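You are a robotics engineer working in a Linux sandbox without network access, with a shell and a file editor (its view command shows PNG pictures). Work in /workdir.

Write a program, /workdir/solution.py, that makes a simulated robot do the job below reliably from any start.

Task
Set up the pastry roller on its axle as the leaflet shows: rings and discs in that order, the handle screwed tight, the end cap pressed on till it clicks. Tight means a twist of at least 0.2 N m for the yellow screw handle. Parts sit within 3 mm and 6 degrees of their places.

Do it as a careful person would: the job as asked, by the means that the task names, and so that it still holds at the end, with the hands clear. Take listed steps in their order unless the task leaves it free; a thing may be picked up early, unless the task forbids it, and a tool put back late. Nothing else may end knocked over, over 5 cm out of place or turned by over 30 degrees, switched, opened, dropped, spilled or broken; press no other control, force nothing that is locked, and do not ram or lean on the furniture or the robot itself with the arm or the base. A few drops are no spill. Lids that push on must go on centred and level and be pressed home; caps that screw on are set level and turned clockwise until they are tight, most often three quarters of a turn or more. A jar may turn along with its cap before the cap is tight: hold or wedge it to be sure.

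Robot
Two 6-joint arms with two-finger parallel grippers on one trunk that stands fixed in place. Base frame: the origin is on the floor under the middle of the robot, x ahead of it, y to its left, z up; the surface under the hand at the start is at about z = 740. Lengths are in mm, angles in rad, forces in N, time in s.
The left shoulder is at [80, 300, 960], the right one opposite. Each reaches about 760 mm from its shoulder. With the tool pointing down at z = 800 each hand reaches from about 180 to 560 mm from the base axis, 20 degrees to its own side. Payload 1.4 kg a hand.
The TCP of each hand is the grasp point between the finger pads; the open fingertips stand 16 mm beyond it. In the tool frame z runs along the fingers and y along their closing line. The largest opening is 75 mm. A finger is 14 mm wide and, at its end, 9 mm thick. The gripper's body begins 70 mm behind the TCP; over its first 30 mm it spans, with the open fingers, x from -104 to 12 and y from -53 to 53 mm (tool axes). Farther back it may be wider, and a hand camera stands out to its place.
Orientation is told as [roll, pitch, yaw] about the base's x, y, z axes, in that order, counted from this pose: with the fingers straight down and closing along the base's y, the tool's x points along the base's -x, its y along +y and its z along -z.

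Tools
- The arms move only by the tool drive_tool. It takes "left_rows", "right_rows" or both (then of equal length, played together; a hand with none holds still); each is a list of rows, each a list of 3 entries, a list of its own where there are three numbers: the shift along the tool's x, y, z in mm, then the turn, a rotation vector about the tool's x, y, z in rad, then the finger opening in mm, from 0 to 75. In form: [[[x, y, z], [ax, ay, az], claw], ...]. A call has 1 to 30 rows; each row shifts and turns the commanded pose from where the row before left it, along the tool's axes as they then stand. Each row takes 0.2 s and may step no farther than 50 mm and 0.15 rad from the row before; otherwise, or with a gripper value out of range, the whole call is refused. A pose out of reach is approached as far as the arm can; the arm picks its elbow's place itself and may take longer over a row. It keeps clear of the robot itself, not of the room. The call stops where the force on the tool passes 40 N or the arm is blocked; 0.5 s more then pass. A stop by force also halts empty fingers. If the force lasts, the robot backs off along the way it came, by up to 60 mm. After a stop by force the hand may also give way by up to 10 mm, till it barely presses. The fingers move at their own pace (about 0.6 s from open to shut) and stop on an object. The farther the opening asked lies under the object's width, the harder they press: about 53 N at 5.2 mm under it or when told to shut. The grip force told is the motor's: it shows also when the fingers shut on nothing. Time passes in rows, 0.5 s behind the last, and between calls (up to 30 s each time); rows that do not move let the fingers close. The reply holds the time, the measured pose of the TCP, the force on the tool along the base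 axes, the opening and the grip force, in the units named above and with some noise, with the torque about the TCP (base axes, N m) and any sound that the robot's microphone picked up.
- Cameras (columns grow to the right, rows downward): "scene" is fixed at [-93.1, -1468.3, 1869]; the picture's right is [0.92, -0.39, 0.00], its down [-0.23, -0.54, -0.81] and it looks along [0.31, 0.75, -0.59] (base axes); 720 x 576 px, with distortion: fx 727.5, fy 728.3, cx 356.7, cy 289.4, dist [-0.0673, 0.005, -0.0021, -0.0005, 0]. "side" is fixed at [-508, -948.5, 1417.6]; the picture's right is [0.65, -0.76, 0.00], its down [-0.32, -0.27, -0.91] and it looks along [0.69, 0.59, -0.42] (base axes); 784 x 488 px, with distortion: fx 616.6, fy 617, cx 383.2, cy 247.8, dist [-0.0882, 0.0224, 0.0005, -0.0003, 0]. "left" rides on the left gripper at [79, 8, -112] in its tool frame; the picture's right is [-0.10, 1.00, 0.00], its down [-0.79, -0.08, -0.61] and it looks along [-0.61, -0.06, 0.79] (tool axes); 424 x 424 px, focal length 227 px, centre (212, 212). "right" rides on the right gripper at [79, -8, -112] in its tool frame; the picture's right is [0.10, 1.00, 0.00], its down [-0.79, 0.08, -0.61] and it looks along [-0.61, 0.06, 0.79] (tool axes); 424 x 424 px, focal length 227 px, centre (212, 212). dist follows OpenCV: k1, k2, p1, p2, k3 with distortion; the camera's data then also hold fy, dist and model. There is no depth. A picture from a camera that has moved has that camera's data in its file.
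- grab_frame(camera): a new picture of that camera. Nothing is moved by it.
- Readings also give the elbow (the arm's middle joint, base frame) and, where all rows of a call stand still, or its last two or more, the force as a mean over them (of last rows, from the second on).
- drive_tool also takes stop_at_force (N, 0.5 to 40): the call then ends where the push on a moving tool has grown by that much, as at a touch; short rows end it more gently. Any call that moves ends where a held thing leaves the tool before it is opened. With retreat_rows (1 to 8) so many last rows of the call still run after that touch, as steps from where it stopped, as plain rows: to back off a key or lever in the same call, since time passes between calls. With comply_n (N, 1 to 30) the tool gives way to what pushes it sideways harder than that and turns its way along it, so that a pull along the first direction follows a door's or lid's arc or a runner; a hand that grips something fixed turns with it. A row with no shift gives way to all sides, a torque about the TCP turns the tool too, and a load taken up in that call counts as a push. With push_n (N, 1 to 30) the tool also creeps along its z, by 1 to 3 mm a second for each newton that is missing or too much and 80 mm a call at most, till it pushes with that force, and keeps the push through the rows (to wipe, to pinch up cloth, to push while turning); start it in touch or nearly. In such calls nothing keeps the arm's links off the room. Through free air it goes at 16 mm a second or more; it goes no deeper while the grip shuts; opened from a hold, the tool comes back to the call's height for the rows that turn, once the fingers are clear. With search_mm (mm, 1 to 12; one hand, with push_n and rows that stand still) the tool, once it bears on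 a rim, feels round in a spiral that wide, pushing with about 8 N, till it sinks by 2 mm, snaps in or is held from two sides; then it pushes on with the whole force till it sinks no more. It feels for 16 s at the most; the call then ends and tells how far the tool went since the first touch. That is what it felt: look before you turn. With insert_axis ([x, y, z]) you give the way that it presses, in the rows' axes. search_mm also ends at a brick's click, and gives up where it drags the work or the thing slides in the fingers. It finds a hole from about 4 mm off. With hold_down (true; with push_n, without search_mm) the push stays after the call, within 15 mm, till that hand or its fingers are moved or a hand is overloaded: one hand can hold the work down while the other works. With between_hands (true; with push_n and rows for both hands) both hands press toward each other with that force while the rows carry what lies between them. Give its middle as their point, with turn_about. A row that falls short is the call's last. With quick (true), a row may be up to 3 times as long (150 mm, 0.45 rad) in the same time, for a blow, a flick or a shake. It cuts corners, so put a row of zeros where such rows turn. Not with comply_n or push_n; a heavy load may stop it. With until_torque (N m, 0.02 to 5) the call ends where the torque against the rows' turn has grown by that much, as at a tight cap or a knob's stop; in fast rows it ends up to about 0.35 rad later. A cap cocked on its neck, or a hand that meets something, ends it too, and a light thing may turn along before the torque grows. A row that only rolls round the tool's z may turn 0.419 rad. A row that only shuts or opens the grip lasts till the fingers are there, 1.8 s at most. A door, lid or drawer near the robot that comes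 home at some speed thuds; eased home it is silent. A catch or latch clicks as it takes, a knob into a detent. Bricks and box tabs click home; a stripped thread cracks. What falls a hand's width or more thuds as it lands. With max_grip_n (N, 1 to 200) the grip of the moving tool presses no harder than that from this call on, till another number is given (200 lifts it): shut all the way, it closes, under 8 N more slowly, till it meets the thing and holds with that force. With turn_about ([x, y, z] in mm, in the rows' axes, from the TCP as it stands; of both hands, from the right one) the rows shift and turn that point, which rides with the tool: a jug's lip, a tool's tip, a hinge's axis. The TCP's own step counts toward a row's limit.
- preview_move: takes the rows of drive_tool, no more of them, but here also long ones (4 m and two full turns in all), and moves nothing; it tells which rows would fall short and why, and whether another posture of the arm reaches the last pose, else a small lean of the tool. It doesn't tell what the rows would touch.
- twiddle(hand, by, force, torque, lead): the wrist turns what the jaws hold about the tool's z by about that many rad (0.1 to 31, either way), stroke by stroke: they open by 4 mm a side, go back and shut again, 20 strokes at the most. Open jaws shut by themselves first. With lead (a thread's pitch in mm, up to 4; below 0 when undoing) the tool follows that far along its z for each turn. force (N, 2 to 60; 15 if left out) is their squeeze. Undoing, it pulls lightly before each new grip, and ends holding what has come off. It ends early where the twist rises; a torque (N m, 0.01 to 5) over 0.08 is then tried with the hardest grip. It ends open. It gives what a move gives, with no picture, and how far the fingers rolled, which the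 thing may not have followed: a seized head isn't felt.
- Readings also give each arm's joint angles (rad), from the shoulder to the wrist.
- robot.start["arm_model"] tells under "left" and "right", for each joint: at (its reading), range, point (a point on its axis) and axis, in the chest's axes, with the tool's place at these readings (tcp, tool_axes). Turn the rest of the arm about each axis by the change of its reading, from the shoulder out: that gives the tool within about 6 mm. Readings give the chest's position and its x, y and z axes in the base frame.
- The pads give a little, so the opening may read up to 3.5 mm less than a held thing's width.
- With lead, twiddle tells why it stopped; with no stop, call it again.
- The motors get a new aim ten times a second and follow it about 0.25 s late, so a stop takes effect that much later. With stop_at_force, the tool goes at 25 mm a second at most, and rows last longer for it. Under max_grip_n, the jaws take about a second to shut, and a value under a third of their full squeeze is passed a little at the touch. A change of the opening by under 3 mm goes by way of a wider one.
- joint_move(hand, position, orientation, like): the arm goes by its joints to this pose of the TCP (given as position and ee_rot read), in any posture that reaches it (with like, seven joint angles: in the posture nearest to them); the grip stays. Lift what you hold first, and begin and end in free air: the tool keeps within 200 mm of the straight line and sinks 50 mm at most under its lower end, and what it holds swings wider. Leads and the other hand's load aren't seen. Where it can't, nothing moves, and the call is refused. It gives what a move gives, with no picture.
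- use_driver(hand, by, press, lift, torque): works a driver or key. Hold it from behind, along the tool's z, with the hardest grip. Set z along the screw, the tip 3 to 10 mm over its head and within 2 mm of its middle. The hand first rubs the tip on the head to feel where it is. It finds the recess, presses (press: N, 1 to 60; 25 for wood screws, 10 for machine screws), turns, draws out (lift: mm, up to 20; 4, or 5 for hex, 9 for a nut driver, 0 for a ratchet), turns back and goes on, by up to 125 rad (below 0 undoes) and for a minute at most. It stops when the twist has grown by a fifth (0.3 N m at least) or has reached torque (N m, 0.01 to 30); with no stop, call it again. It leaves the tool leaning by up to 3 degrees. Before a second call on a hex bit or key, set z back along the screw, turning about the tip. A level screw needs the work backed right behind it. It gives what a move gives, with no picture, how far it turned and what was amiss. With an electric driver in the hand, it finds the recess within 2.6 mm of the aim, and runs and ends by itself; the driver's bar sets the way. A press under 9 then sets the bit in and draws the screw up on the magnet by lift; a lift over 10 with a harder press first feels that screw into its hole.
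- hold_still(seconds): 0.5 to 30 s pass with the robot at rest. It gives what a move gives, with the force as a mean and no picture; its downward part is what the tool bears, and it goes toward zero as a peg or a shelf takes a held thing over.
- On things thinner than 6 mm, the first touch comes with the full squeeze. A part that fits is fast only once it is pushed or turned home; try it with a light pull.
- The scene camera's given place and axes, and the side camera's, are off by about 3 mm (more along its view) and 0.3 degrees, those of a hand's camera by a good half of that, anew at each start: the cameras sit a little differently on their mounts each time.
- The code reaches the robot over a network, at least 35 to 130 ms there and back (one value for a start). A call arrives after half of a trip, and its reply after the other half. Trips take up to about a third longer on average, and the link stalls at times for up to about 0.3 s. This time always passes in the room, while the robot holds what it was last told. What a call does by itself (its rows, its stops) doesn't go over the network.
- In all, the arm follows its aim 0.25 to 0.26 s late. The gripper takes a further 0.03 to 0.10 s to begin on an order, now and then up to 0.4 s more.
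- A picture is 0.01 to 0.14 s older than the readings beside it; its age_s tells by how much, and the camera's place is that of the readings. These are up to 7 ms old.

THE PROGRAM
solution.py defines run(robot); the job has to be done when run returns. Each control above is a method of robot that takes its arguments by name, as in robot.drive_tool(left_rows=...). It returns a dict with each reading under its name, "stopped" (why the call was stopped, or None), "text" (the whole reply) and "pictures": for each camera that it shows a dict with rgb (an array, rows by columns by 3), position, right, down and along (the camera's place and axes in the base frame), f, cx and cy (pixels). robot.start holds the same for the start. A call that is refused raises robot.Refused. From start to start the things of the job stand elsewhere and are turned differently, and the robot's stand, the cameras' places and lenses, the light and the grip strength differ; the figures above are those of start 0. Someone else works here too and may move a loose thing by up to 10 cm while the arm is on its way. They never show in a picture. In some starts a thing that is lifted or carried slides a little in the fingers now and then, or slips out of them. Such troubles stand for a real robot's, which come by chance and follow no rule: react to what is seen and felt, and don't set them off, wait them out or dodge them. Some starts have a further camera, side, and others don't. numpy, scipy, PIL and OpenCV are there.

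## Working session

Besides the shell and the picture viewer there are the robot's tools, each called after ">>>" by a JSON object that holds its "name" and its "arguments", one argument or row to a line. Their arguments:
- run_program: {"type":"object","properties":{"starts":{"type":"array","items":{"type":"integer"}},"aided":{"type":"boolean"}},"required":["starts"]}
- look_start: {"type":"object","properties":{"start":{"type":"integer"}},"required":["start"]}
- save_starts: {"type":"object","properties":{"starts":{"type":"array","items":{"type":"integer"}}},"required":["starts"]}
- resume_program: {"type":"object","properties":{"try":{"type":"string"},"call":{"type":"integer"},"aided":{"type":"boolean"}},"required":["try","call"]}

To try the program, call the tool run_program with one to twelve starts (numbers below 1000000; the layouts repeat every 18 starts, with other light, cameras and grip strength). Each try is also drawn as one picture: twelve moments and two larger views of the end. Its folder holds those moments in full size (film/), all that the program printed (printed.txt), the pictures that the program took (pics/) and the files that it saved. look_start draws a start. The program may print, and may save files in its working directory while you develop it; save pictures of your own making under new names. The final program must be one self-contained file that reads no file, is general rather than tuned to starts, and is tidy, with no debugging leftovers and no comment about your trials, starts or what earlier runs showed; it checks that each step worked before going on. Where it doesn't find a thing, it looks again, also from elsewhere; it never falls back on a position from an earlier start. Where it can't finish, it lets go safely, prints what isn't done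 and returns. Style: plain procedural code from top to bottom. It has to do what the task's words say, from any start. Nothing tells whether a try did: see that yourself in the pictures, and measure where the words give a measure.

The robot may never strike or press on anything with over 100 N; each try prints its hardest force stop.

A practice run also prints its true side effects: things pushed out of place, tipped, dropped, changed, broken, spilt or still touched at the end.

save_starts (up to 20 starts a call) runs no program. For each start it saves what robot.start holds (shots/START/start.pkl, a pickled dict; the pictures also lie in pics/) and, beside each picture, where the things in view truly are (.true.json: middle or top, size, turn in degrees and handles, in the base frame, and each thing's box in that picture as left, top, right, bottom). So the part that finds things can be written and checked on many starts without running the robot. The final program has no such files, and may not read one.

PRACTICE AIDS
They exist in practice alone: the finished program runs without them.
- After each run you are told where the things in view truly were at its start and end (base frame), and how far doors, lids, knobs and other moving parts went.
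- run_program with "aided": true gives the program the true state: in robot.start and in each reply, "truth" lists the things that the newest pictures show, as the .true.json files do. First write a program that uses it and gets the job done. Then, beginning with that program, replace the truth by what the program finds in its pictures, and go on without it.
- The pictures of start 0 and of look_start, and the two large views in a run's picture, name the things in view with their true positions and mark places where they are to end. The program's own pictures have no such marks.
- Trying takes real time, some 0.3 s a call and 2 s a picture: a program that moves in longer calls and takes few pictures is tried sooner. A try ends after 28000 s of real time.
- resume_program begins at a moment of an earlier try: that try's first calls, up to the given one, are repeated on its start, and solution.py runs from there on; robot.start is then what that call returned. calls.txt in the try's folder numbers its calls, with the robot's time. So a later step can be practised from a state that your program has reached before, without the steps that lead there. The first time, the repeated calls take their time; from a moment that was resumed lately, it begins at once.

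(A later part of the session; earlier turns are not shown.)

```bash
cd /workdir; cat src/b_motion.py; cat devtail.py x1.py build.py
```

```text
# ---------------------------------------------------------------- moving

FRICTION_LAG = np.array([3.4, 11, 7, 6, 6.5, 6]) / 1000
STIFFNESS = np.array([80, 90, 80, 40, 12, 12]) * 1000.0


def meet_arm(start, hand):
    """Set up an arm's state from the first readings."""
    roll, pitch, yaw = start[hand + "_ee_rot"]
    R, picture = about(2, yaw) @ about(1, pitch) @ about(0, roll) @ DOWN, start["pictures"][hand]
    q = np.delete(start[hand + "_joint angles"], 2)
    mount = (picture["position"] - np.array(start[hand + "_position"])) @ R, R.T @ axes_of(picture)
    arms[hand] = {"q": q, "aim": q, "lag": np.zeros(6), "bias": np.zeros(6), "play": 0.0, "errors": AS_READ,
                  "claw": 75.0, "width": start[hand + "_width"], "held": None, "sightings": [],
                  "told": mount, "camera": mount}


def note(hand, reply, path=None):
    """Take in the readings after a move that went along this path of joint angles."""
    arm, q = arms[hand], np.delete(reply[hand + "_joint angles"], 2)
    swings = [q[0]] if path is None else path[:, 0] + np.linspace(1, 0, len(path), False)[::-1] * (q[0] - path[-1, 0])
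    for step in np.diff([arm["q"][0], *swings]):
        arm["play"] = np.clip(arm["play"] + step / USUAL_PLAY, -1, 1)
    arm.update(q=q, width=reply[hand + "_width"], force=np.array(reply[hand + "_wrist_force"]),
               torque=np.array(reply[hand + "_ft_torque"]))
    return reply


def follow(robot, hand, path, push=None, **options):
    """Drive through these joint angles, one row each, with each aim leading by the joint's friction.

    With push the hand is in touch with something, and the aims also lead by what presses it down so hard.
    """
    arm, aims = arms[hand], [arms[hand]["aim"]]
    for step, q in zip(np.diff([arm["q"], *path], axis=0), path):
        arm["lag"] = arm["lag"] + (np.sign(step) * FRICTION_LAG - arm["lag"]) * (1 - np.exp(-abs(step) / 0.0015))
        heights = forward(hand, q + 0.001 * np.eye(7, 6), AS_READ)[0][:, 2] * 1000
        aims.append(q + arm["bias"] + arm["lag"] - (push or 0) * (heights[:6] - heights[6]) / STIFFNESS)
    p, R, _ = forward(hand, np.array(aims), AS_READ)
    rows = [[((p[i + 1] - p[i]) @ R[i]).tolist(), rotation_vector(R[i].T @ R[i + 1]).tolist(), float(arm["claw"])]
            for i in range(len(path))]
    for first in range(0, len(rows), 30):
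        reply = robot.drive_tool(**{hand + "_rows": rows[first:first + 30]}, **options)
        note(hand, reply, None if reply["stopped"] else path[first:first + 30])
        if reply["stopped"] or "push_n" in options:
            arm.update(aim=arm["q"], lag=np.zeros(6), bias=np.zeros(6))
            return reply
    arm["aim"] = aims[-1]
    if push is None:
        arm["bias"] = arm["bias"] + 0.6 * np.clip(path[-1] - arm["q"], -0.02, 0.02)
    return reply


def eased(hand, first, last):
    """Joint angles from one posture to another, starting and ending gently."""
    p, R, _ = forward(hand, np.linspace(first, last, 9), AS_READ)
    turn = max(norm(rotation_vector(R[i].T @ R[i + 1])) for i in range(8))
    count = int(8 * max(norm(np.diff(p, axis=0)).max() / 26, turn / 0.075)) + 2
    return first + (last - first) * (0.5 - 0.5 * np.cos(np.arange(1, count + 1) * np.pi / count))[:, None]


def trace(robot, hand, places, axes, **options):
    """Move the TCP through these poses, one row each."""
    arm = arms[hand]
    path = inverse(hand, places, axes, arm["errors"])
    if np.isnan(path).any():
        raise Unfinished("a move is out of the arm's reach")
    play, link = arm["play"], link_angles(arm["q"], arm["play"], arm["errors"])[0]
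    for q in path:
        play, link = np.clip(play + (q[0] - link) / 0.0006, -1, 1), q[0]
        q[0] += play * (USUAL_PLAY + arm["errors"][PLAY])
    return follow(robot, hand, path, **options)


def glide(robot, hand, p, R, step=12.0, **options):
    """Move the TCP in a straight line."""
    p0, R0 = tool_pose(hand)
    turn = rotation_vector(R @ R0.T)
    count = int(max(norm(p - p0) / step, norm(turn) / 0.06)) + 1
    shares = np.arange(1, count + 1) / count
    axes = np.array([rotation(share * turn) @ R0 for share in shares])
    return trace(robot, hand, p0 + shares[:, None] * (p - p0), axes, **options)


def settle(robot, hand, p, R, across=1.0, upright=1.2):
    """Correct for the joints' friction until the TCP rests at this pose."""
    for _ in range(8):
        miss = tool_pose(hand)[0] - p
        say("   settle", miss)  #D
        if norm(miss[:2]) < across and abs(miss[2]) < upright:
            break
        glide(robot, hand, p, R)


def set_claw(robot, hand, opening, force=200):
    arms[hand]["claw"] = opening
    rows = [[[0, 0, 0], [0, 0, 0], float(opening)]] * 2
    return note(hand, robot.drive_tool(**{hand + "_rows": rows}, max_grip_n=force))


# ---------------------------------------------------------------- keeping clear

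SHELF = np.array([[-70, -425, 790], [170, 425, 850]])


def hand_balls(hand, opening):
    """The gripper and its camera as balls (x, y, z, radius) in the tool frame; the first 16 are the fingertips."""
    rows = [(11.5, -2.5, 2.5, 9, 2), (4, -7, 2.5, 9, 3), (-5, -13, 2.5, 11, 3), (-18, -24, 3, 14, 3),
            (-33, -34, 3, 18, 3), (-48, -48, 2, 22, 4), (-64, -94, 2, 24, 6)]
    balls = [[x, side * (opening + thick) / 2, z, thick / 2 + 0.5]
             for z, low, high, thick, count in rows for x in np.linspace(low, high, count) for side in (-1, 1)]
    balls += [[x, y, -87, 18] for x in np.linspace(-88, -4, 4) for y in np.linspace(-38, 38, 4)]
    balls += [[-44, 0, z, 33] for z in (-120, -150)] + [[x, 8 * SIDE[hand], -112, 11] for x in (15, 40)]
    return np.array(balls + [[79, 8 * SIDE[hand], -112, 20]], float)


def arm_balls(hand, q, opening, held=None):
    """Centres and radii of balls that cover the hand, what it holds, the wrist and the forearm."""
    p, R, (elbow, wrist, centre, motor) = forward(hand, q, arms[hand]["errors"])
    balls = hand_balls(hand, opening)
    if held:
        rim = RADIUS[held["kind"]] - 8
        points = held["p"] + drum(rim, 6, max(6, HEIGHT[held["kind"]] - 6), 6) @ held["R"].T
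        balls = np.vstack([balls, np.c_[points, np.full(len(points), 8)]])
    links = [wrist + share * (elbow - wrist) for share in (0, 0.2, 0.4, 0.6)] + [centre, motor, (centre + wrist) / 2]
    centres = np.concatenate([p[..., None, :] + balls[:, :3] @ np.swapaxes(R, -1, -2), np.stack(links, -2)], -2)
    return centres, np.r_[balls[:, 3], [38] * len(links)]


def posts(skip=None):
    """What stands on the table as upright cylinders: x, y, radius, top."""
    found = [[*part["p"][:2], RADIUS[part["kind"]], part["p"][2] + HEIGHT[part["kind"]] + 25 * norm(part["R"][:2, 2])]
             for part in world["parts"] + world["stack"] if part is not skip]
    found += [[*peg[:2], 12, peg[2] + 7] for peg in pegs()]
    if "axle" in world:
        x, y, z = world["axle"]["p"]
        found += [[x, y, 26, z + 45], [x, y, 17, z + AXLE_SEAT], [x, y, 6, z + AXLE_TIP]]
    else:
        found += [[*world["board"]["p"][:2], 400, TABLE_Z + AXLE_TIP]]
    return np.array(found)


def outside(excess):
    return norm(np.maximum(excess, 0)) + np.minimum(excess.max(-1), 0)


def clearance(hand, q, opening, held=None, skip=None, floor=TABLE_Z, slack=0.05):
    """Least room between the arm in these postures and all else; far below zero where a joint is near its limit."""
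    reachable = ((q > JOINT_LOW + slack) & (q < JOINT_HIGH - slack)).all(-1) & (q[..., 2] > 0.4 + slack)
    result = np.full(reachable.shape, -99.0)
    centres, radii = arm_balls(hand, q[reachable], opening, held)
    height = centres[..., 2]
    room = height - floor + 20 * (np.arange(len(radii)) < 16) * (floor == TABLE_Z)
    room = np.minimum(room, outside(np.maximum(SHELF[0] - centres, centres - SHELF[1])) - 8)
    on_board = abs((centres - world["board"]["p"]) @ world["board"]["R"]) - [BOARD_HALF, BOARD_HALF, BOARD_TOP]
    room = np.minimum(room, outside(on_board) + 10 * (on_board[..., :2].max(-1) < 0) * (np.arange(len(radii)) < 16))
    room = np.minimum(room, np.maximum(before_leaflet(centres), height - TABLE_Z - 270))
    if "axle" in world:
        room = np.minimum(room, outside(abs(from_stand(centres)) - STAND))
    room = np.minimum(room, norm(centres[..., :2] - [60, 300 * SIDE[hand]]) - 60 + np.maximum(height - 1010, 0))
    for x, y, radius, top in posts(skip):
        aside, above = np.hypot(centres[..., 0] - x, centres[..., 1] - y) - radius, height - top
        room = np.minimum(room, np.hypot(np.maximum(aside, 0), np.maximum(above, 0)))
    other = "left" if hand == "right" else "right"
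    for point in forward(other, arms[other]["q"], AS_READ)[2]:
        room = np.minimum(room, norm(centres - point) - 110)
    result[reachable] = (room - radii).min(-1)
    return result


def usual_margin(hand):
    return 22 if len(arms[hand]["sightings"]) > 2 else 50


def travel(robot, hand, goal):
    """Go to a posture by the shortest of several ways that keeps clear of everything."""
    arm, margin = arms[hand], usual_margin(hand)

    def room(q):
        return clearance(hand, q, arm["width"], arm["held"], floor=TABLE_Z + 1, slack=0.0)

    def detours(q):
        p, R, _ = forward(hand, q, arm["errors"])
        outward = heading(-SIDE[hand] * q[0])
        places = [p + up * UP - back * outward for up in (0, 40, 90, 160, 240) for back in (0, 50, 110, 180, 260)]
        options = inverse(hand, np.array(places), np.array([R] * len(places)), arm["errors"])
        return [q] + [option for option, free in zip(options[1:], room(options[1:])) if free > margin]

    def length(first, last):
        return norm((last - first) * [450, 400, 350, 150, 120, 80])

    verdicts, ends = {}, [(q, room(q[None])[0]) for q in (arm["q"], goal)]

    def passable(first, last):
        key = (first.tobytes(), last.tobytes())
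        if key not in verdicts:
            way = np.linspace(first, last, int(length(first, last) / 14) + 2)
            needed = np.min([0 * way[:, 0] + margin] + [free - 3 + 0.12 * length(q, way) for q, free in ends], 0)
            verdicts[key] = (room(way) >= needed).all()
        return verdicts[key]

    ways = [[arm["q"], a, b, goal] for a in detours(arm["q"]) for b in detours(goal)]
    for way in sorted(ways, key=lambda way: sum(map(length, way, way[1:]))):
        legs = [(first, last) for first, last in zip(way, way[1:]) if first is not last]
        if all(passable(*leg) for leg in legs):
            say("  travel", hand, len(legs), forward(hand, goal, arm["errors"])[0])  #D
            reply = follow(robot, hand, np.vstack([eased(hand, *leg) for leg in legs] + [goal]))
            return not reply["stopped"]
    say("  no way", hand, ends, forward(hand, goal, arm["errors"])[0])  #D
    return False


def park(robot, hand):
    """Swing an arm out to its own side, clear of the work and of the fixed cameras' view."""
    yaw = 0.8 * SIDE[hand]
    p = np.array([60, 300 * SIDE[hand], 1070]) + 220 * heading(np.float64(yaw))
    return travel(robot, hand, inverse(hand, p, attitude(yaw, 0.35), AS_READ))



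import pickle as _pk, time as _time, traceback as _tb
_LOG=[]
class _Logged:
    def __init__(s,r): s.r=r;s.Refused=r.Refused;s.start=r.start;s.n=0
    def __getattr__(s,name):
        def call(**kw):
            r=getattr(s.r,name)(**kw);s.n+=1
            if name=='grab_frame':
                c=kw['camera'];say(' [%d] picture'%s.n,c)
                _LOG.append(dict(n=s.n,cam=c,picture=dict(r['pictures'][c]),truth=r.get('truth'),state=_pk.dumps((arms,world))))
            elif r.get('stopped') or 'ound' in r['text'] or 'heard' in r['text']: say(' [%d] STOP/SOUND'%s.n,r['stopped'],[l for l in r['text'].split('\n') if ':' not in l[:22] or 'ound' in l])
            s.last=r
            return r
        return call
def _wrap(body):
    def run(robot):
        SAY[0]=open('say.txt','w');t=_time.time();r=_Logged(robot)
        try: body(r)
        except Exception: say(_tb.format_exc());print(_tb.format_exc()[-400:])
        finally:
            _pk.dump(dict(log=_LOG,truth=robot.start.get('truth'),state=(arms,world)),open('log.pkl','wb'));say('calls',r.n,'real',_time.time()-t,'cpu',_time.process_time())
    return run
def _save(name,robot): _pk.dump((arms,world),open('/workdir/v/%s.pkl'%name,'wb'));say('SAVED',name,'at call',robot.n)
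def _load(name):
    a,w=_pk.load(open('/workdir/v/%s.pkl'%name,'rb'));arms.clear();arms.update(a);world.clear();world.update(w)
def _begin(robot):
    world.update(parts=[],stack=[],wanted=ORDER+['handle','cap'],relayed=False)
    for h in SIDE: meet_arm(robot.start,h)
    v=develop(robot.start['pictures']['scene'],'scene');world['board']=find_board(v)[1];world['leaflet']=find_leaflet(v)[1]
    world['at work']=None;ready(robot,'right')
    for p in world['parts']: say(p['kind'],p['p'],p['score'],p['level'])
if 'run' in globals(): run=_wrap(run)
@_wrap
def run(robot):
    _begin(robot)
    for kind in ORDER:
        for attempt in range(3):
            part=next(p for p in world['parts'] if p['kind']==kind)
            h,yaw,tilt,place=plan(part);say('PLAN',kind,h,yaw,tilt);ready(robot,h);arm=arms[h]
            if pick(robot,h,part,yaw,tilt): break
        pose=line_up(robot,h)
        if not slide_on(robot,h,*pose): return
        photograph(robot,h)
        let_go(robot,h);world['stack'].append(new_thing(kind,next_seat()));photograph(robot,h);_save('s0_%d'%len(world['stack']),robot)
import glob,sys,re
src=''.join(open(f).read() for f in sorted(glob.glob('/workdir/src/*.py')))
final='final' in sys.argv
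if final: src=''.join(l for l in src.splitlines(True) if not l.rstrip().endswith('#D'))
open('/workdir/core.py','w').write(src)
if final: open('/workdir/solution.py','w').write(src.rstrip()+'\n')
else:
    tail=open('/workdir/devtail.py').read()
    if len(sys.argv)>1: tail+=open(sys.argv[1]).read()
    open('/workdir/solution.py','w').write(src+tail)
```

```bash
cd /workdir; cat src/c_vision.py; cat src/d_survey.py
```

```text
# ---------------------------------------------------------------- pictures

def colour_masks(image):
    red, green, blue = np.moveaxis(image, -1, 0)
    warm, mild, value = np.log(red / green), np.log(green / blue), image.max(-1)
    grey = (abs(warm - 0.01) < 0.09) & (abs(mild - 0.01) < 0.14)
    masks = {
        "yellow": (mild > 0.7) & (warm < 0.12 + 0.16 * mild) & (warm > -0.1) & (value > 45),
        "orange": (warm > 0.42) & (mild > 0.45) & (warm > 0.2 + 0.2 * mild) & (value > 60),
        "green": (warm < -0.25) & (mild > 0.38) & (value > 25),
        "blue": (mild < -0.2) & (warm < -0.2) & (value > 30),
        "white": grey & (value > 125),
        "grey": grey & (value > 45),
        "black": (value < 85) & (abs(warm) < 0.25) & (abs(mild) < 0.25),
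        "wood": (warm > 0.13) & (warm < 0.5) & (mild > 0.15) & (mild < 0.62) & (value > 45),
        "table": (warm < -0.09) & (warm > -0.3) & (mild > -0.06) & (mild < 0.22) & (value > 70),
    }
    return {name: mask.astype(np.float32) for name, mask in masks.items()}


def axes_of(picture):
    u, _, v = np.linalg.svd(np.array([picture["right"], picture["down"], picture["along"]]).T)
    return u @ v


def develop(picture, camera):
    """Turn a picture into a view: colours balanced on the mint table top, sorted into masks."""
    raw = picture["rgb"].astype(np.float32) + 2
    warm, mild = np.log(raw[..., 0] / raw[..., 1]), np.log(raw[..., 1] / raw[..., 2])
    table = (warm < -0.05) & (warm > -0.35) & (mild > -0.05) & (mild < 0.35) & (raw[..., 1] > 70)
    gains = world.setdefault("gains", {})
    if table.mean() > 0.04:
        gains[camera] = np.float32([142, 170, 162]) / np.median(raw[table], 0)
    image = raw * gains.get(camera, np.float32(1))
    return {"image": image, "masks": colour_masks(image), "p": np.array(picture["position"], float),
            "R": axes_of(picture), "f": np.array([picture["f"], picture.get("fy", picture["f"])]),
            "centre": np.array([picture["cx"], picture["cy"]]) - 0.5,
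            "dist": np.array(picture.get("dist", np.zeros(5)), float), "in_front": []}


def project(view, points):
    local = (points - view["p"]) @ view["R"]
    x, y = np.moveaxis(local[..., :2] / np.maximum(local[..., 2:], 5), -1, 0)
    k1, k2, p1, p2, k3 = view["dist"]
    r = np.minimum(x * x + y * y, 2)
    stretch = 1 + r * (k1 + r * (k2 + r * k3))
    bent = np.stack([x * stretch + 2 * p1 * x * y + p2 * (r + 2 * x * x),
                     y * stretch + p1 * (r + 2 * y * y) + 2 * p2 * x * y], -1)
    return view["centre"] + view["f"] * bent


def back_project(view, pixels, z):
    flat = cv2.undistortPoints(((pixels - view["centre"]) / view["f"])[:, None], np.eye(3), view["dist"])[:, 0]
    rays = np.c_[flat, np.ones(len(flat))] @ view["R"].T
    return view["p"] + rays * ((z - view["p"][2]) / np.minimum(rays[:, 2:], -1e-3))


def sample(image, pixels):
    grid = pixels.reshape(-1, pixels.shape[-2], 2).astype(np.float32)
    values = [cv2.remap(image, grid[i:i + 30000], None, cv2.INTER_LINEAR) for i in range(0, len(grid), 30000)]
    return np.concatenate(values).reshape(pixels.shape[:-1] + image.shape[2:])


def in_picture(view, pixels, border=4):
    size = np.array(view["image"].shape[1::-1])
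    return ((pixels > border) & (pixels < size - 1 - border)).all(-1)


# ---------------------------------------------------------------- shapes

def ring_shape(colour, face, radius, bevel):
    return [(colour, np.vstack([drum(face, 0, 18), drum(radius, bevel, 18 - bevel)]))]


FINGERTIP = np.array([[6.5, 0, 14.5], [6.5, 2.5, 14.5], [-5, 0, 15.4], [7.1, 0, -12], [7.1, 6.7, -12], [-26.7, 0, -12]])
FINGER = np.vstack([FINGERTIP, [[x, y, -66] for x in (-68, 12) for y in (0, 34)]])
PALM = np.array([[x, y, z] for x in (-104, 14) for y in (-72, 72) for z in (-100, -64)], float)


def finger_pair(finger, opening):
    return [(finger + [0, opening / 2, 0]) * [1, side, 1] for side in (-1, 1)]


# Each kind of thing as convex pieces with their colours, standing on its own origin.
SHAPES = {
    "white": [("white", circle(28.2, 9.7))],
    "disc": [("yellow", drum(13, 0, 10))]
            + [("yellow", drum(9.5, 4.1, 6.5, 24) + centre) for centre in circle(16.75, 0, 12)],
    "orange": ring_shape("orange", 20.6, 23.2, 1.5),
    "green": ring_shape("green", 21.2, 23.5, 2.3),
    "blue": ring_shape("blue", 21.3, 23.8, 1.5),
    "handle": [("yellow", drum(16.2, 0, 5.5)), ("yellow", drum(13.5, 5.5, 56, 6)), ("yellow", drum(4.2, 56, 64))],
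    "cap": [("black", np.vstack([drum(13.6, 0, 13), circle(10, 15.7)]))],
    "shaded white": [("any", drum(27.8, 0.4, 9.6)), ("any", circle(27.8, 9.7)), ("any", circle(7, 10))],
    "fingertips": [("black", tip) for tip in finger_pair(FINGERTIP, 75)],
    "board": [("wood", slab(121.75, 7, 7))],
    "axle": [("yellow", drum(16.6, 69.6, AXLE_SEAT)), ("yellow", drum(12.9, 45, 69.6)),
             ("any", drum(5.9, AXLE_SEAT, 185)), ("any", drum(3.5, 185, AXLE_TIP))],
}
SYMMETRY = {"disc": np.pi / 6, "handle": np.pi / 3}


def new_thing(kind, p, yaw=0.0):
    return {"kind": kind, "p": np.array(p, float), "R": about(2, yaw)}


def pieces(thing):
    return [(colour, thing["p"] + points @ thing["R"].T) for colour, points in SHAPES[thing["kind"]]]


def paint(canvas, view, points, value):
    pixels = np.clip(project(view, points), -3000, 3000)
    cv2.fillConvexPoly(canvas, cv2.convexHull(np.int32(np.round(pixels * 16))), value, shift=4)


def outline(view, points):
    """Points along a convex piece's outline, two pixels apart, with their outward normals."""
    pixels = project(view, points)
    first = cv2.convexHull(pixels.astype(np.float32), returnPoints=False).ravel()
    second = np.roll(first, -1)
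    sides = pixels[second] - pixels[first]
    ends = np.r_[0, np.cumsum(norm(sides))]
    places = np.arange(1, ends[-1], max(2, ends[-1] / 500))
    k = np.searchsorted(ends, places) - 1
    share = ((places - ends[k]) / norm(sides)[k])[:, None]
    normals = sides[k, ::-1] * [1, -1] / norm(sides)[k, None]
    return points[first[k]] * (1 - share) + points[second[k]] * share, normals


def visible_outlines(view, things, others):
    """For each thing, the stretches of its outline that nothing known hides: (index, colour, points, normals)."""
    layers = [(norm(points.mean(0) - view["p"]) + 1e4 * (thing["kind"] == "board"), index, colour, points)
              for index, thing in enumerate(things + others) for colour, points in pieces(thing)
              if ((points - view["p"]) @ view["R"][:, 2]).min() > 15]
    layers.sort(key=lambda layer: -layer[0])
    canvas = np.full(view["image"].shape[:2], -1, np.int32)
    for rank, layer in enumerate(layers):
        paint(canvas, view, layer[3], rank)
    for points in view["in_front"]:
        paint(canvas, view, points, len(layers))
    colours = np.array([layer[2] for layer in layers] + ["", ""])
    found = []
    for rank, (_, index, colour, points) in enumerate(layers):
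        if index < len(things):
            points, normals = outline(view, points)
            pixels = project(view, points)
            free = in_picture(view, pixels)
            for step in (1.6, 3):
                column, row = np.int32(np.round(pixels + step * normals) * free[:, None]).T
                beyond = canvas[row, column]
                free &= (beyond <= rank) & ((colours[beyond] != colour) | (beyond == rank) | (colour == "any"))
            if free.any():
                found.append((index, colour, points[free], normals[free]))
    return found


def find_edges(view, colour, pixels, normals, reach):
    """How far along each normal the edge of this colour lies, and whether there is one."""
    steps = np.arange(-reach - 2.5, reach + 2.6, 0.5)
    line = pixels[:, None] + steps[:, None] * normals[:, None]
    profile, rows, k = sample(view["image"], line), np.arange(len(line)), np.arange(5, len(steps) - 5)
    if colour == "any":
        contrast = np.minimum(norm(profile[:, k - 2] - profile[:, k + 2]) / 22, 1.2)
        contrast += 0.002 * norm(profile[:, k - 1] - profile[:, k + 1])
    else:
        total = np.c_[np.zeros(len(line)), np.cumsum(sample(view["masks"][colour], line), 1)]
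        contrast = (total[:, k] - total[:, k - 5] - total[:, k + 6] + total[:, k + 1]) / 5
    best = np.argmax(contrast - 0.25 * abs(steps[k]) / reach, 1)
    window = profile[rows[:, None], k[best, None] + np.arange(-5, 6)]
    inside, outside = window[:, :2].mean(1), window[:, -2:].mean(1)
    jump = inside - outside
    share = np.einsum("nsc,nc->ns", window - outside[:, None], jump) / (norm(jump)[:, None] ** 2 + 1)
    offsets = steps[k[best]] - 2.75 + 0.5 * np.clip(share, 0, 1).sum(1)
    found = (contrast[rows, best] > 0.6) & (norm(jump) > 12) & in_picture(view, pixels + offsets[:, None] * normals)
    if colour == "wood":
        found &= colour_masks(outside + 1)["table"] > 0
    return offsets, found


def nudged(body, change):
    return {**body, "p": body["p"] + change[:3], "R": rotation(change[3:]) @ body["R"]}


def align(view, things, spreads, camera_spread=0.0, others=(), reaches=(6, 4, 2.5, 2)):
    """Fit the things and the camera to the picture's edges.

    A spread is a 6 x 6 matrix, or its diagonal, that tells how far a body may shift and turn.
    Gives the fitted view and things, the share of each outline that was matched, and the covariance.
    """
    prior = np.zeros((6 * len(things) + 7,) * 2)
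    for i, spread in enumerate([camera_spread, *spreads]):
        prior[6 * i:6 * i + 6, 6 * i:6 * i + 6] = spread if np.ndim(spread) == 2 else np.eye(6) * spread
    prior[-1, -1] = 0.25
    x, information = np.zeros(len(prior)), np.eye(len(prior))
    matched, expected = np.zeros(len(things)), np.zeros(len(things))

    def bodies():
        change = (prior @ x)[:-1].reshape(-1, 6)
        return nudged(view, change[0]), [nudged(thing, c) for thing, c in zip(things, change[1:])]

    for reach in reaches:
        seen, placed = bodies()
        rows, misses, owners = [np.zeros((0, len(x)))], [np.zeros(0)], [np.zeros(0, int)]
        expected[:] = 0
        for index, colour, points, normals in visible_outlines(seen, placed, list(others)):
            pixels = project(seen, points)
            offsets, found = find_edges(seen, colour, pixels, normals, reach)
            slope = np.stack([((project(seen, points + 0.1 * e) - pixels) * normals).sum(1) for e in np.eye(3)], 1) * 10
            row = np.zeros((len(points), len(x)))
            row[:, :6] = -np.c_[slope, np.cross(points - seen["p"], slope)]
            row[:, 6 * index + 6:6 * index + 12] = np.c_[slope, np.cross(points - placed[index]["p"], slope)]
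            row[:, -1] = 1
            rows.append(row[found] @ prior)
            misses.append(offsets[found])
            owners.append(np.full(found.sum(), index))
            expected[index] += len(points)
        rows, misses, owners = np.vstack(rows), np.concatenate(misses), np.concatenate(owners)
        misses = misses + rows[:, :-1] @ x[:-1]
        for scale in (reach, reach / 2, reach / 3, reach / 3):
            weights = 1 / (1 + ((misses - rows @ x) / scale) ** 2) / max(0.8, reach / 3) ** 2
            information = np.eye(len(x)) + rows.T @ (rows * weights[:, None])
            x = np.linalg.solve(information, rows.T @ (weights * misses))
        matched = np.bincount(owners, abs(misses - rows @ x) < 1, len(things))
    return *bodies(), matched / np.maximum(expected, 12), prior @ np.linalg.inv(information) @ prior.T


def fit_thing(view, thing, spread, others=(), reaches=(8, 5, 3, 2, 2)):
    """Fit one thing, trying its lobes or corners both ways. Gives the thing and the share matched."""
    turns = (0, SYMMETRY[thing["kind"]] / 2) if thing["kind"] in SYMMETRY else (0,)
    fits = [align(view, [{**thing, "R": thing["R"] @ about(2, turn)}], [spread], 0.0, others, reaches)
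            for turn in turns]
    best = max(fits, key=lambda fit: fit[2][0])
    return best[1][0], best[2][0]


# ---------------------------------------------------------------- finding things

def in_workspace(p):
    reach = np.minimum(*(norm(p[..., :2] - [60, 300 * side]) for side in SIDE.values()))
    inside = (p[..., 0] > 120) & (reach < 800)
    return inside & (before_leaflet(p) > 0) if "leaflet" in world else inside


def before_leaflet(p):
    """How far a point lies in front of the plane in which the leaflet leans."""
    foot, toward = world["leaflet"]
    return 0.87 * ((foot - p) @ toward + 0.57 * (p[..., 2] - TABLE_Z))


def open_mask(view, colour, known):
    """A colour's mask without the pixels that the fingers or known things account for."""
    hidden = np.zeros(view["image"].shape[:2], np.uint8)
    for points in view["in_front"] + [points for thing in known for _, points in pieces(thing)]:
        if ((points - view["p"]) @ view["R"][:, 2]).min() > 5:
            paint(hidden, view, points, 1)
    return view["masks"][colour] * (1 - cv2.dilate(hidden, np.ones((3, 3), np.uint8)))


def spot(view, kind, z, known=(), R=np.eye(3)):
    """Places at height z where a patch has this kind's colour, size and shape: (score, place), best first."""
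    colour = SHAPES[kind][0][0]
    body = np.vstack([points for c, points in SHAPES[kind] if c == colour])
    body = body[::max(1, len(body) // 40)] @ R.T
    middle = (body.min(0) + body.max(0)) / 2
    mask, ground = open_mask(view, colour, known), np.maximum(view["masks"]["table"], view["masks"]["wood"])
    pixels = np.argwhere(mask > 0)[:, ::-1].astype(float)
    if not len(pixels):
        return []
    cells = np.round((back_project(view, pixels, z + middle[2]) - middle) / 3) @ [1, 1j, 0]
    places = np.unique(cells)
    places = np.c_[3 * places.real, 3 * places.imag, np.full(len(places), z)]
    places = places[in_workspace(places)]
    if len(places):
        places = places[sample(ground, project(view, places[:, None] + middle + circle(42, 0, 10))).mean(1) > 0.15]
    if not len(places):
        return []
    corners = project(view, places[:, None] + body)
    rim = np.take_along_axis(corners, np.argmax(corners @ circle(1, 0, 16)[:, :2].T, 1)[..., None], 1)
    centre = (rim.min(1, keepdims=True) + rim.max(1, keepdims=True)) / 2
    spokes = rim - centre
    inner = np.concatenate([centre + share * spokes for share in (0.6, 0.8)], 1)
    outer = centre + spokes * (1.2 + 1.5 / (norm(spokes)[..., None] + 0.1))
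    score = sample(mask, inner).mean(1) * (1 - sample(mask, outer).mean(1)) * (norm(spokes).mean(1) > 3)
    if kind == "axle":
        score *= sample(view["masks"]["grey"], project(view, places[:, None] + circle(30, 10, 12))).mean(1)
    else:
        score *= np.minimum(1, sample(ground, outer).mean(1) / 0.5)
    found = []
    while score.max() > 0.3 and len(found) < 8:
        best = np.argmax(score)
        found.append((score[best], places[best]))
        score[norm(places - places[best]) < 36] = 0
    return found


def find_board(view):
    """The peg board as the best square of wood and parts on the table: (score, thing)."""
    grid = np.stack(np.meshgrid(np.arange(0, 900, 4.0), np.arange(-800, 800, 4.0), TABLE_Z + BOARD_TOP), -1)[:, :, 0]
    pixels, masks = project(view, grid), view["masks"]
    plan = sample(masks["wood"] + 0.7 * (masks["yellow"] - masks["table"]), pixels)
    offsets = np.stack(np.meshgrid(*[np.arange(-200, 201, 4.0)] * 2, 0), -1)[:, :, 0]
    best = (0, None)
    for yaw in np.arange(0, np.pi / 2, 0.04):
        edge = abs(offsets @ about(2, yaw)).max(-1)
        inner, outer = edge < BOARD_HALF, (edge >= BOARD_HALF) & (edge < BOARD_HALF + 20)
        score = cv2.filter2D(plan, -1, np.float32(inner / inner.sum() - 0.6 * outer / outer.sum()))
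        score *= in_workspace(grid)
        k = np.unravel_index(np.argmax(score), score.shape)
        if score[k] > best[0]:
            best = (score[k], new_thing("board", grid[k] - BOARD_TOP * UP, yaw))
    return best


def find_leaflet(view):
    """The leaning leaflet behind the board: (score, (a point of its foot, the heading toward it))."""
    yaw, distance = np.meshgrid(np.arange(-1.6, 1.61, 0.035), np.arange(170, 460, 5.0))
    along, across = heading(yaw)[..., None, :], heading(yaw + np.pi / 2)[..., None, :]
    foot = world["board"]["p"] + distance[..., None, None] * along + np.linspace(-130, 130, 27)[:, None] * across
    slope = 0.57 * along + UP
    grey = view["image"].mean(-1)
    inked = np.float32(cv2.morphologyEx(grey, cv2.MORPH_BLACKHAT, np.ones((9, 9), np.uint8)) > 35)
    face = np.concatenate([project(view, foot + height * slope) for height in range(30, 200, 20)], -2)
    score = (sample(view["masks"]["table"], project(view, foot - 12 * along)).mean(-1)
             * sample(view["masks"]["grey"], project(view, foot + 10 * slope)).mean(-1)
             * sample(view["masks"]["grey"], face).mean(-1) * np.minimum(1, 8 * sample(inked, face).mean(-1)))
    k = np.unravel_index(np.argmax(score), score.shape)
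    return score[k], (world["board"]["p"] + distance[k] * heading(yaw[k]), heading(yaw[k]))


def pegs():
    board = world["board"]
    grid = np.array([[i * PEG_PITCH, j * PEG_PITCH, PEG_SEAT] for i in (-1, 0, 1) for j in (-1, 0, 1)])
    return board["p"] + grid @ board["R"].T


def beyond_board(p):
    """How far a place lies outside the board's edge; below zero on it."""
    return abs((p - world["board"]["p"]) @ world["board"]["R"])[..., :2].max(-1) - BOARD_HALF


def from_stand(p):
    """A place in the axes of the stand's square plate, which lies in line with the leaflet."""
    toward = world["leaflet"][1]
    return (p - world["axle"]["p"]) @ np.array([toward, np.cross(UP, toward), UP]).T


def ground_at(p):
    return TABLE_Z + BOARD_TOP * (beyond_board(p) < 0)


def fixtures():
    return ([world["axle"]] if "axle" in world else []) + world["stack"]


def rests_level(kind, p):
    """Whether a part at this place has a peg's seat, the board or the table under it."""
    from_peg = norm((pegs() - p)[:, :2]).min()
    if p[2] == TABLE_Z + PEG_SEAT:
        return kind in ORDER and from_peg < 9
    return p[2] == ground_at(p) and (from_peg - 12 if p[2] > TABLE_Z else beyond_board(p)) > RADIUS[kind] - 5


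def examine(view, guess, others):
    """Fit a part to a view: level on what lies under it or, where that fits worse, leaning."""
    kind = guess["kind"]
    free, share = fit_thing(view, guess, [8, 8, 5, 0.15, 0.15, 0.12], others)
    fits = [{**free, "score": share - 0.07, "level": False}]
    for z in (TABLE_Z, TABLE_Z + BOARD_TOP, TABLE_Z + PEG_SEAT):
        half = HEIGHT[kind] / 2
        p = back_project(view, project(view, free["p"] + half * free["R"][:, 2])[None], z + half)[0]
        p[2] = z
        if rests_level(kind, p):
            level = new_thing(kind, p, np.arctan2(free["R"][1, 0], free["R"][0, 0]))
            _, (level,), (share,), _ = align(view, [level], [[4, 4, 0, 0, 0, 0.1]], 0.0, others, (3, 2, 2))
            fits.append({**level, "score": share, "level": True})
    return max(fits, key=lambda fit: fit["score"])


def candidates(view, kinds):
    """Rough places where a view shows something like a part of these kinds, best first."""
    found = [{**new_thing(kind, p), "score": score}
             for kind in kinds for score, p in spot(view, kind, TABLE_Z + BOARD_TOP, fixtures())]
    return sorted(found, key=lambda thing: -thing["score"])


def in_plain_sight(view, thing):
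    """Whether a view shows nearly all of a thing's outline, large enough to judge it."""
    points = thing["p"] + drum(RADIUS[thing["kind"]], 0, HEIGHT[thing["kind"]], 8) @ thing["R"].T
    if norm(thing["p"] - view["p"]) > 2.2 * view["f"][0] or not in_picture(view, project(view, points)).all():
        return False
    hidden = np.zeros(view["image"].shape[:2], np.uint8)
    for front in view["in_front"]:
        paint(hidden, view, front, 255)
    return sample(hidden, project(view, points)).mean() < 20


def update_parts(view):
    """Bring the list of loose parts in line with a hand camera's view."""
    kinds = [kind for kind in HEIGHT if kind in world["wanted"]]
    seen = []
    for guess in candidates(view, kinds):
        if in_plain_sight(view, guess):
            part = examine(view, guess, fixtures())
            if part["score"] > 0.55:
                sight = view["p"] - part["p"]
                seen.append({**part, "score": part["score"] - norm(sight) / 2000 - 0.25 * (1 - sight[2] / norm(sight))})
    older = [{**part, "score": part["score"] - 0.25 * in_plain_sight(view, part)} for part in world["parts"]]
    kept = []
    for part in sorted(seen + older, key=lambda part: -part["score"]):
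        room = sum(other["kind"] == part["kind"] for other in kept) < world["wanted"].count(part["kind"])
        if room and part["score"] > 0.2 and all(norm((other["p"] - part["p"])[:2]) > 25 for other in kept):
            kept.append(part)
    world["parts"] = kept
```

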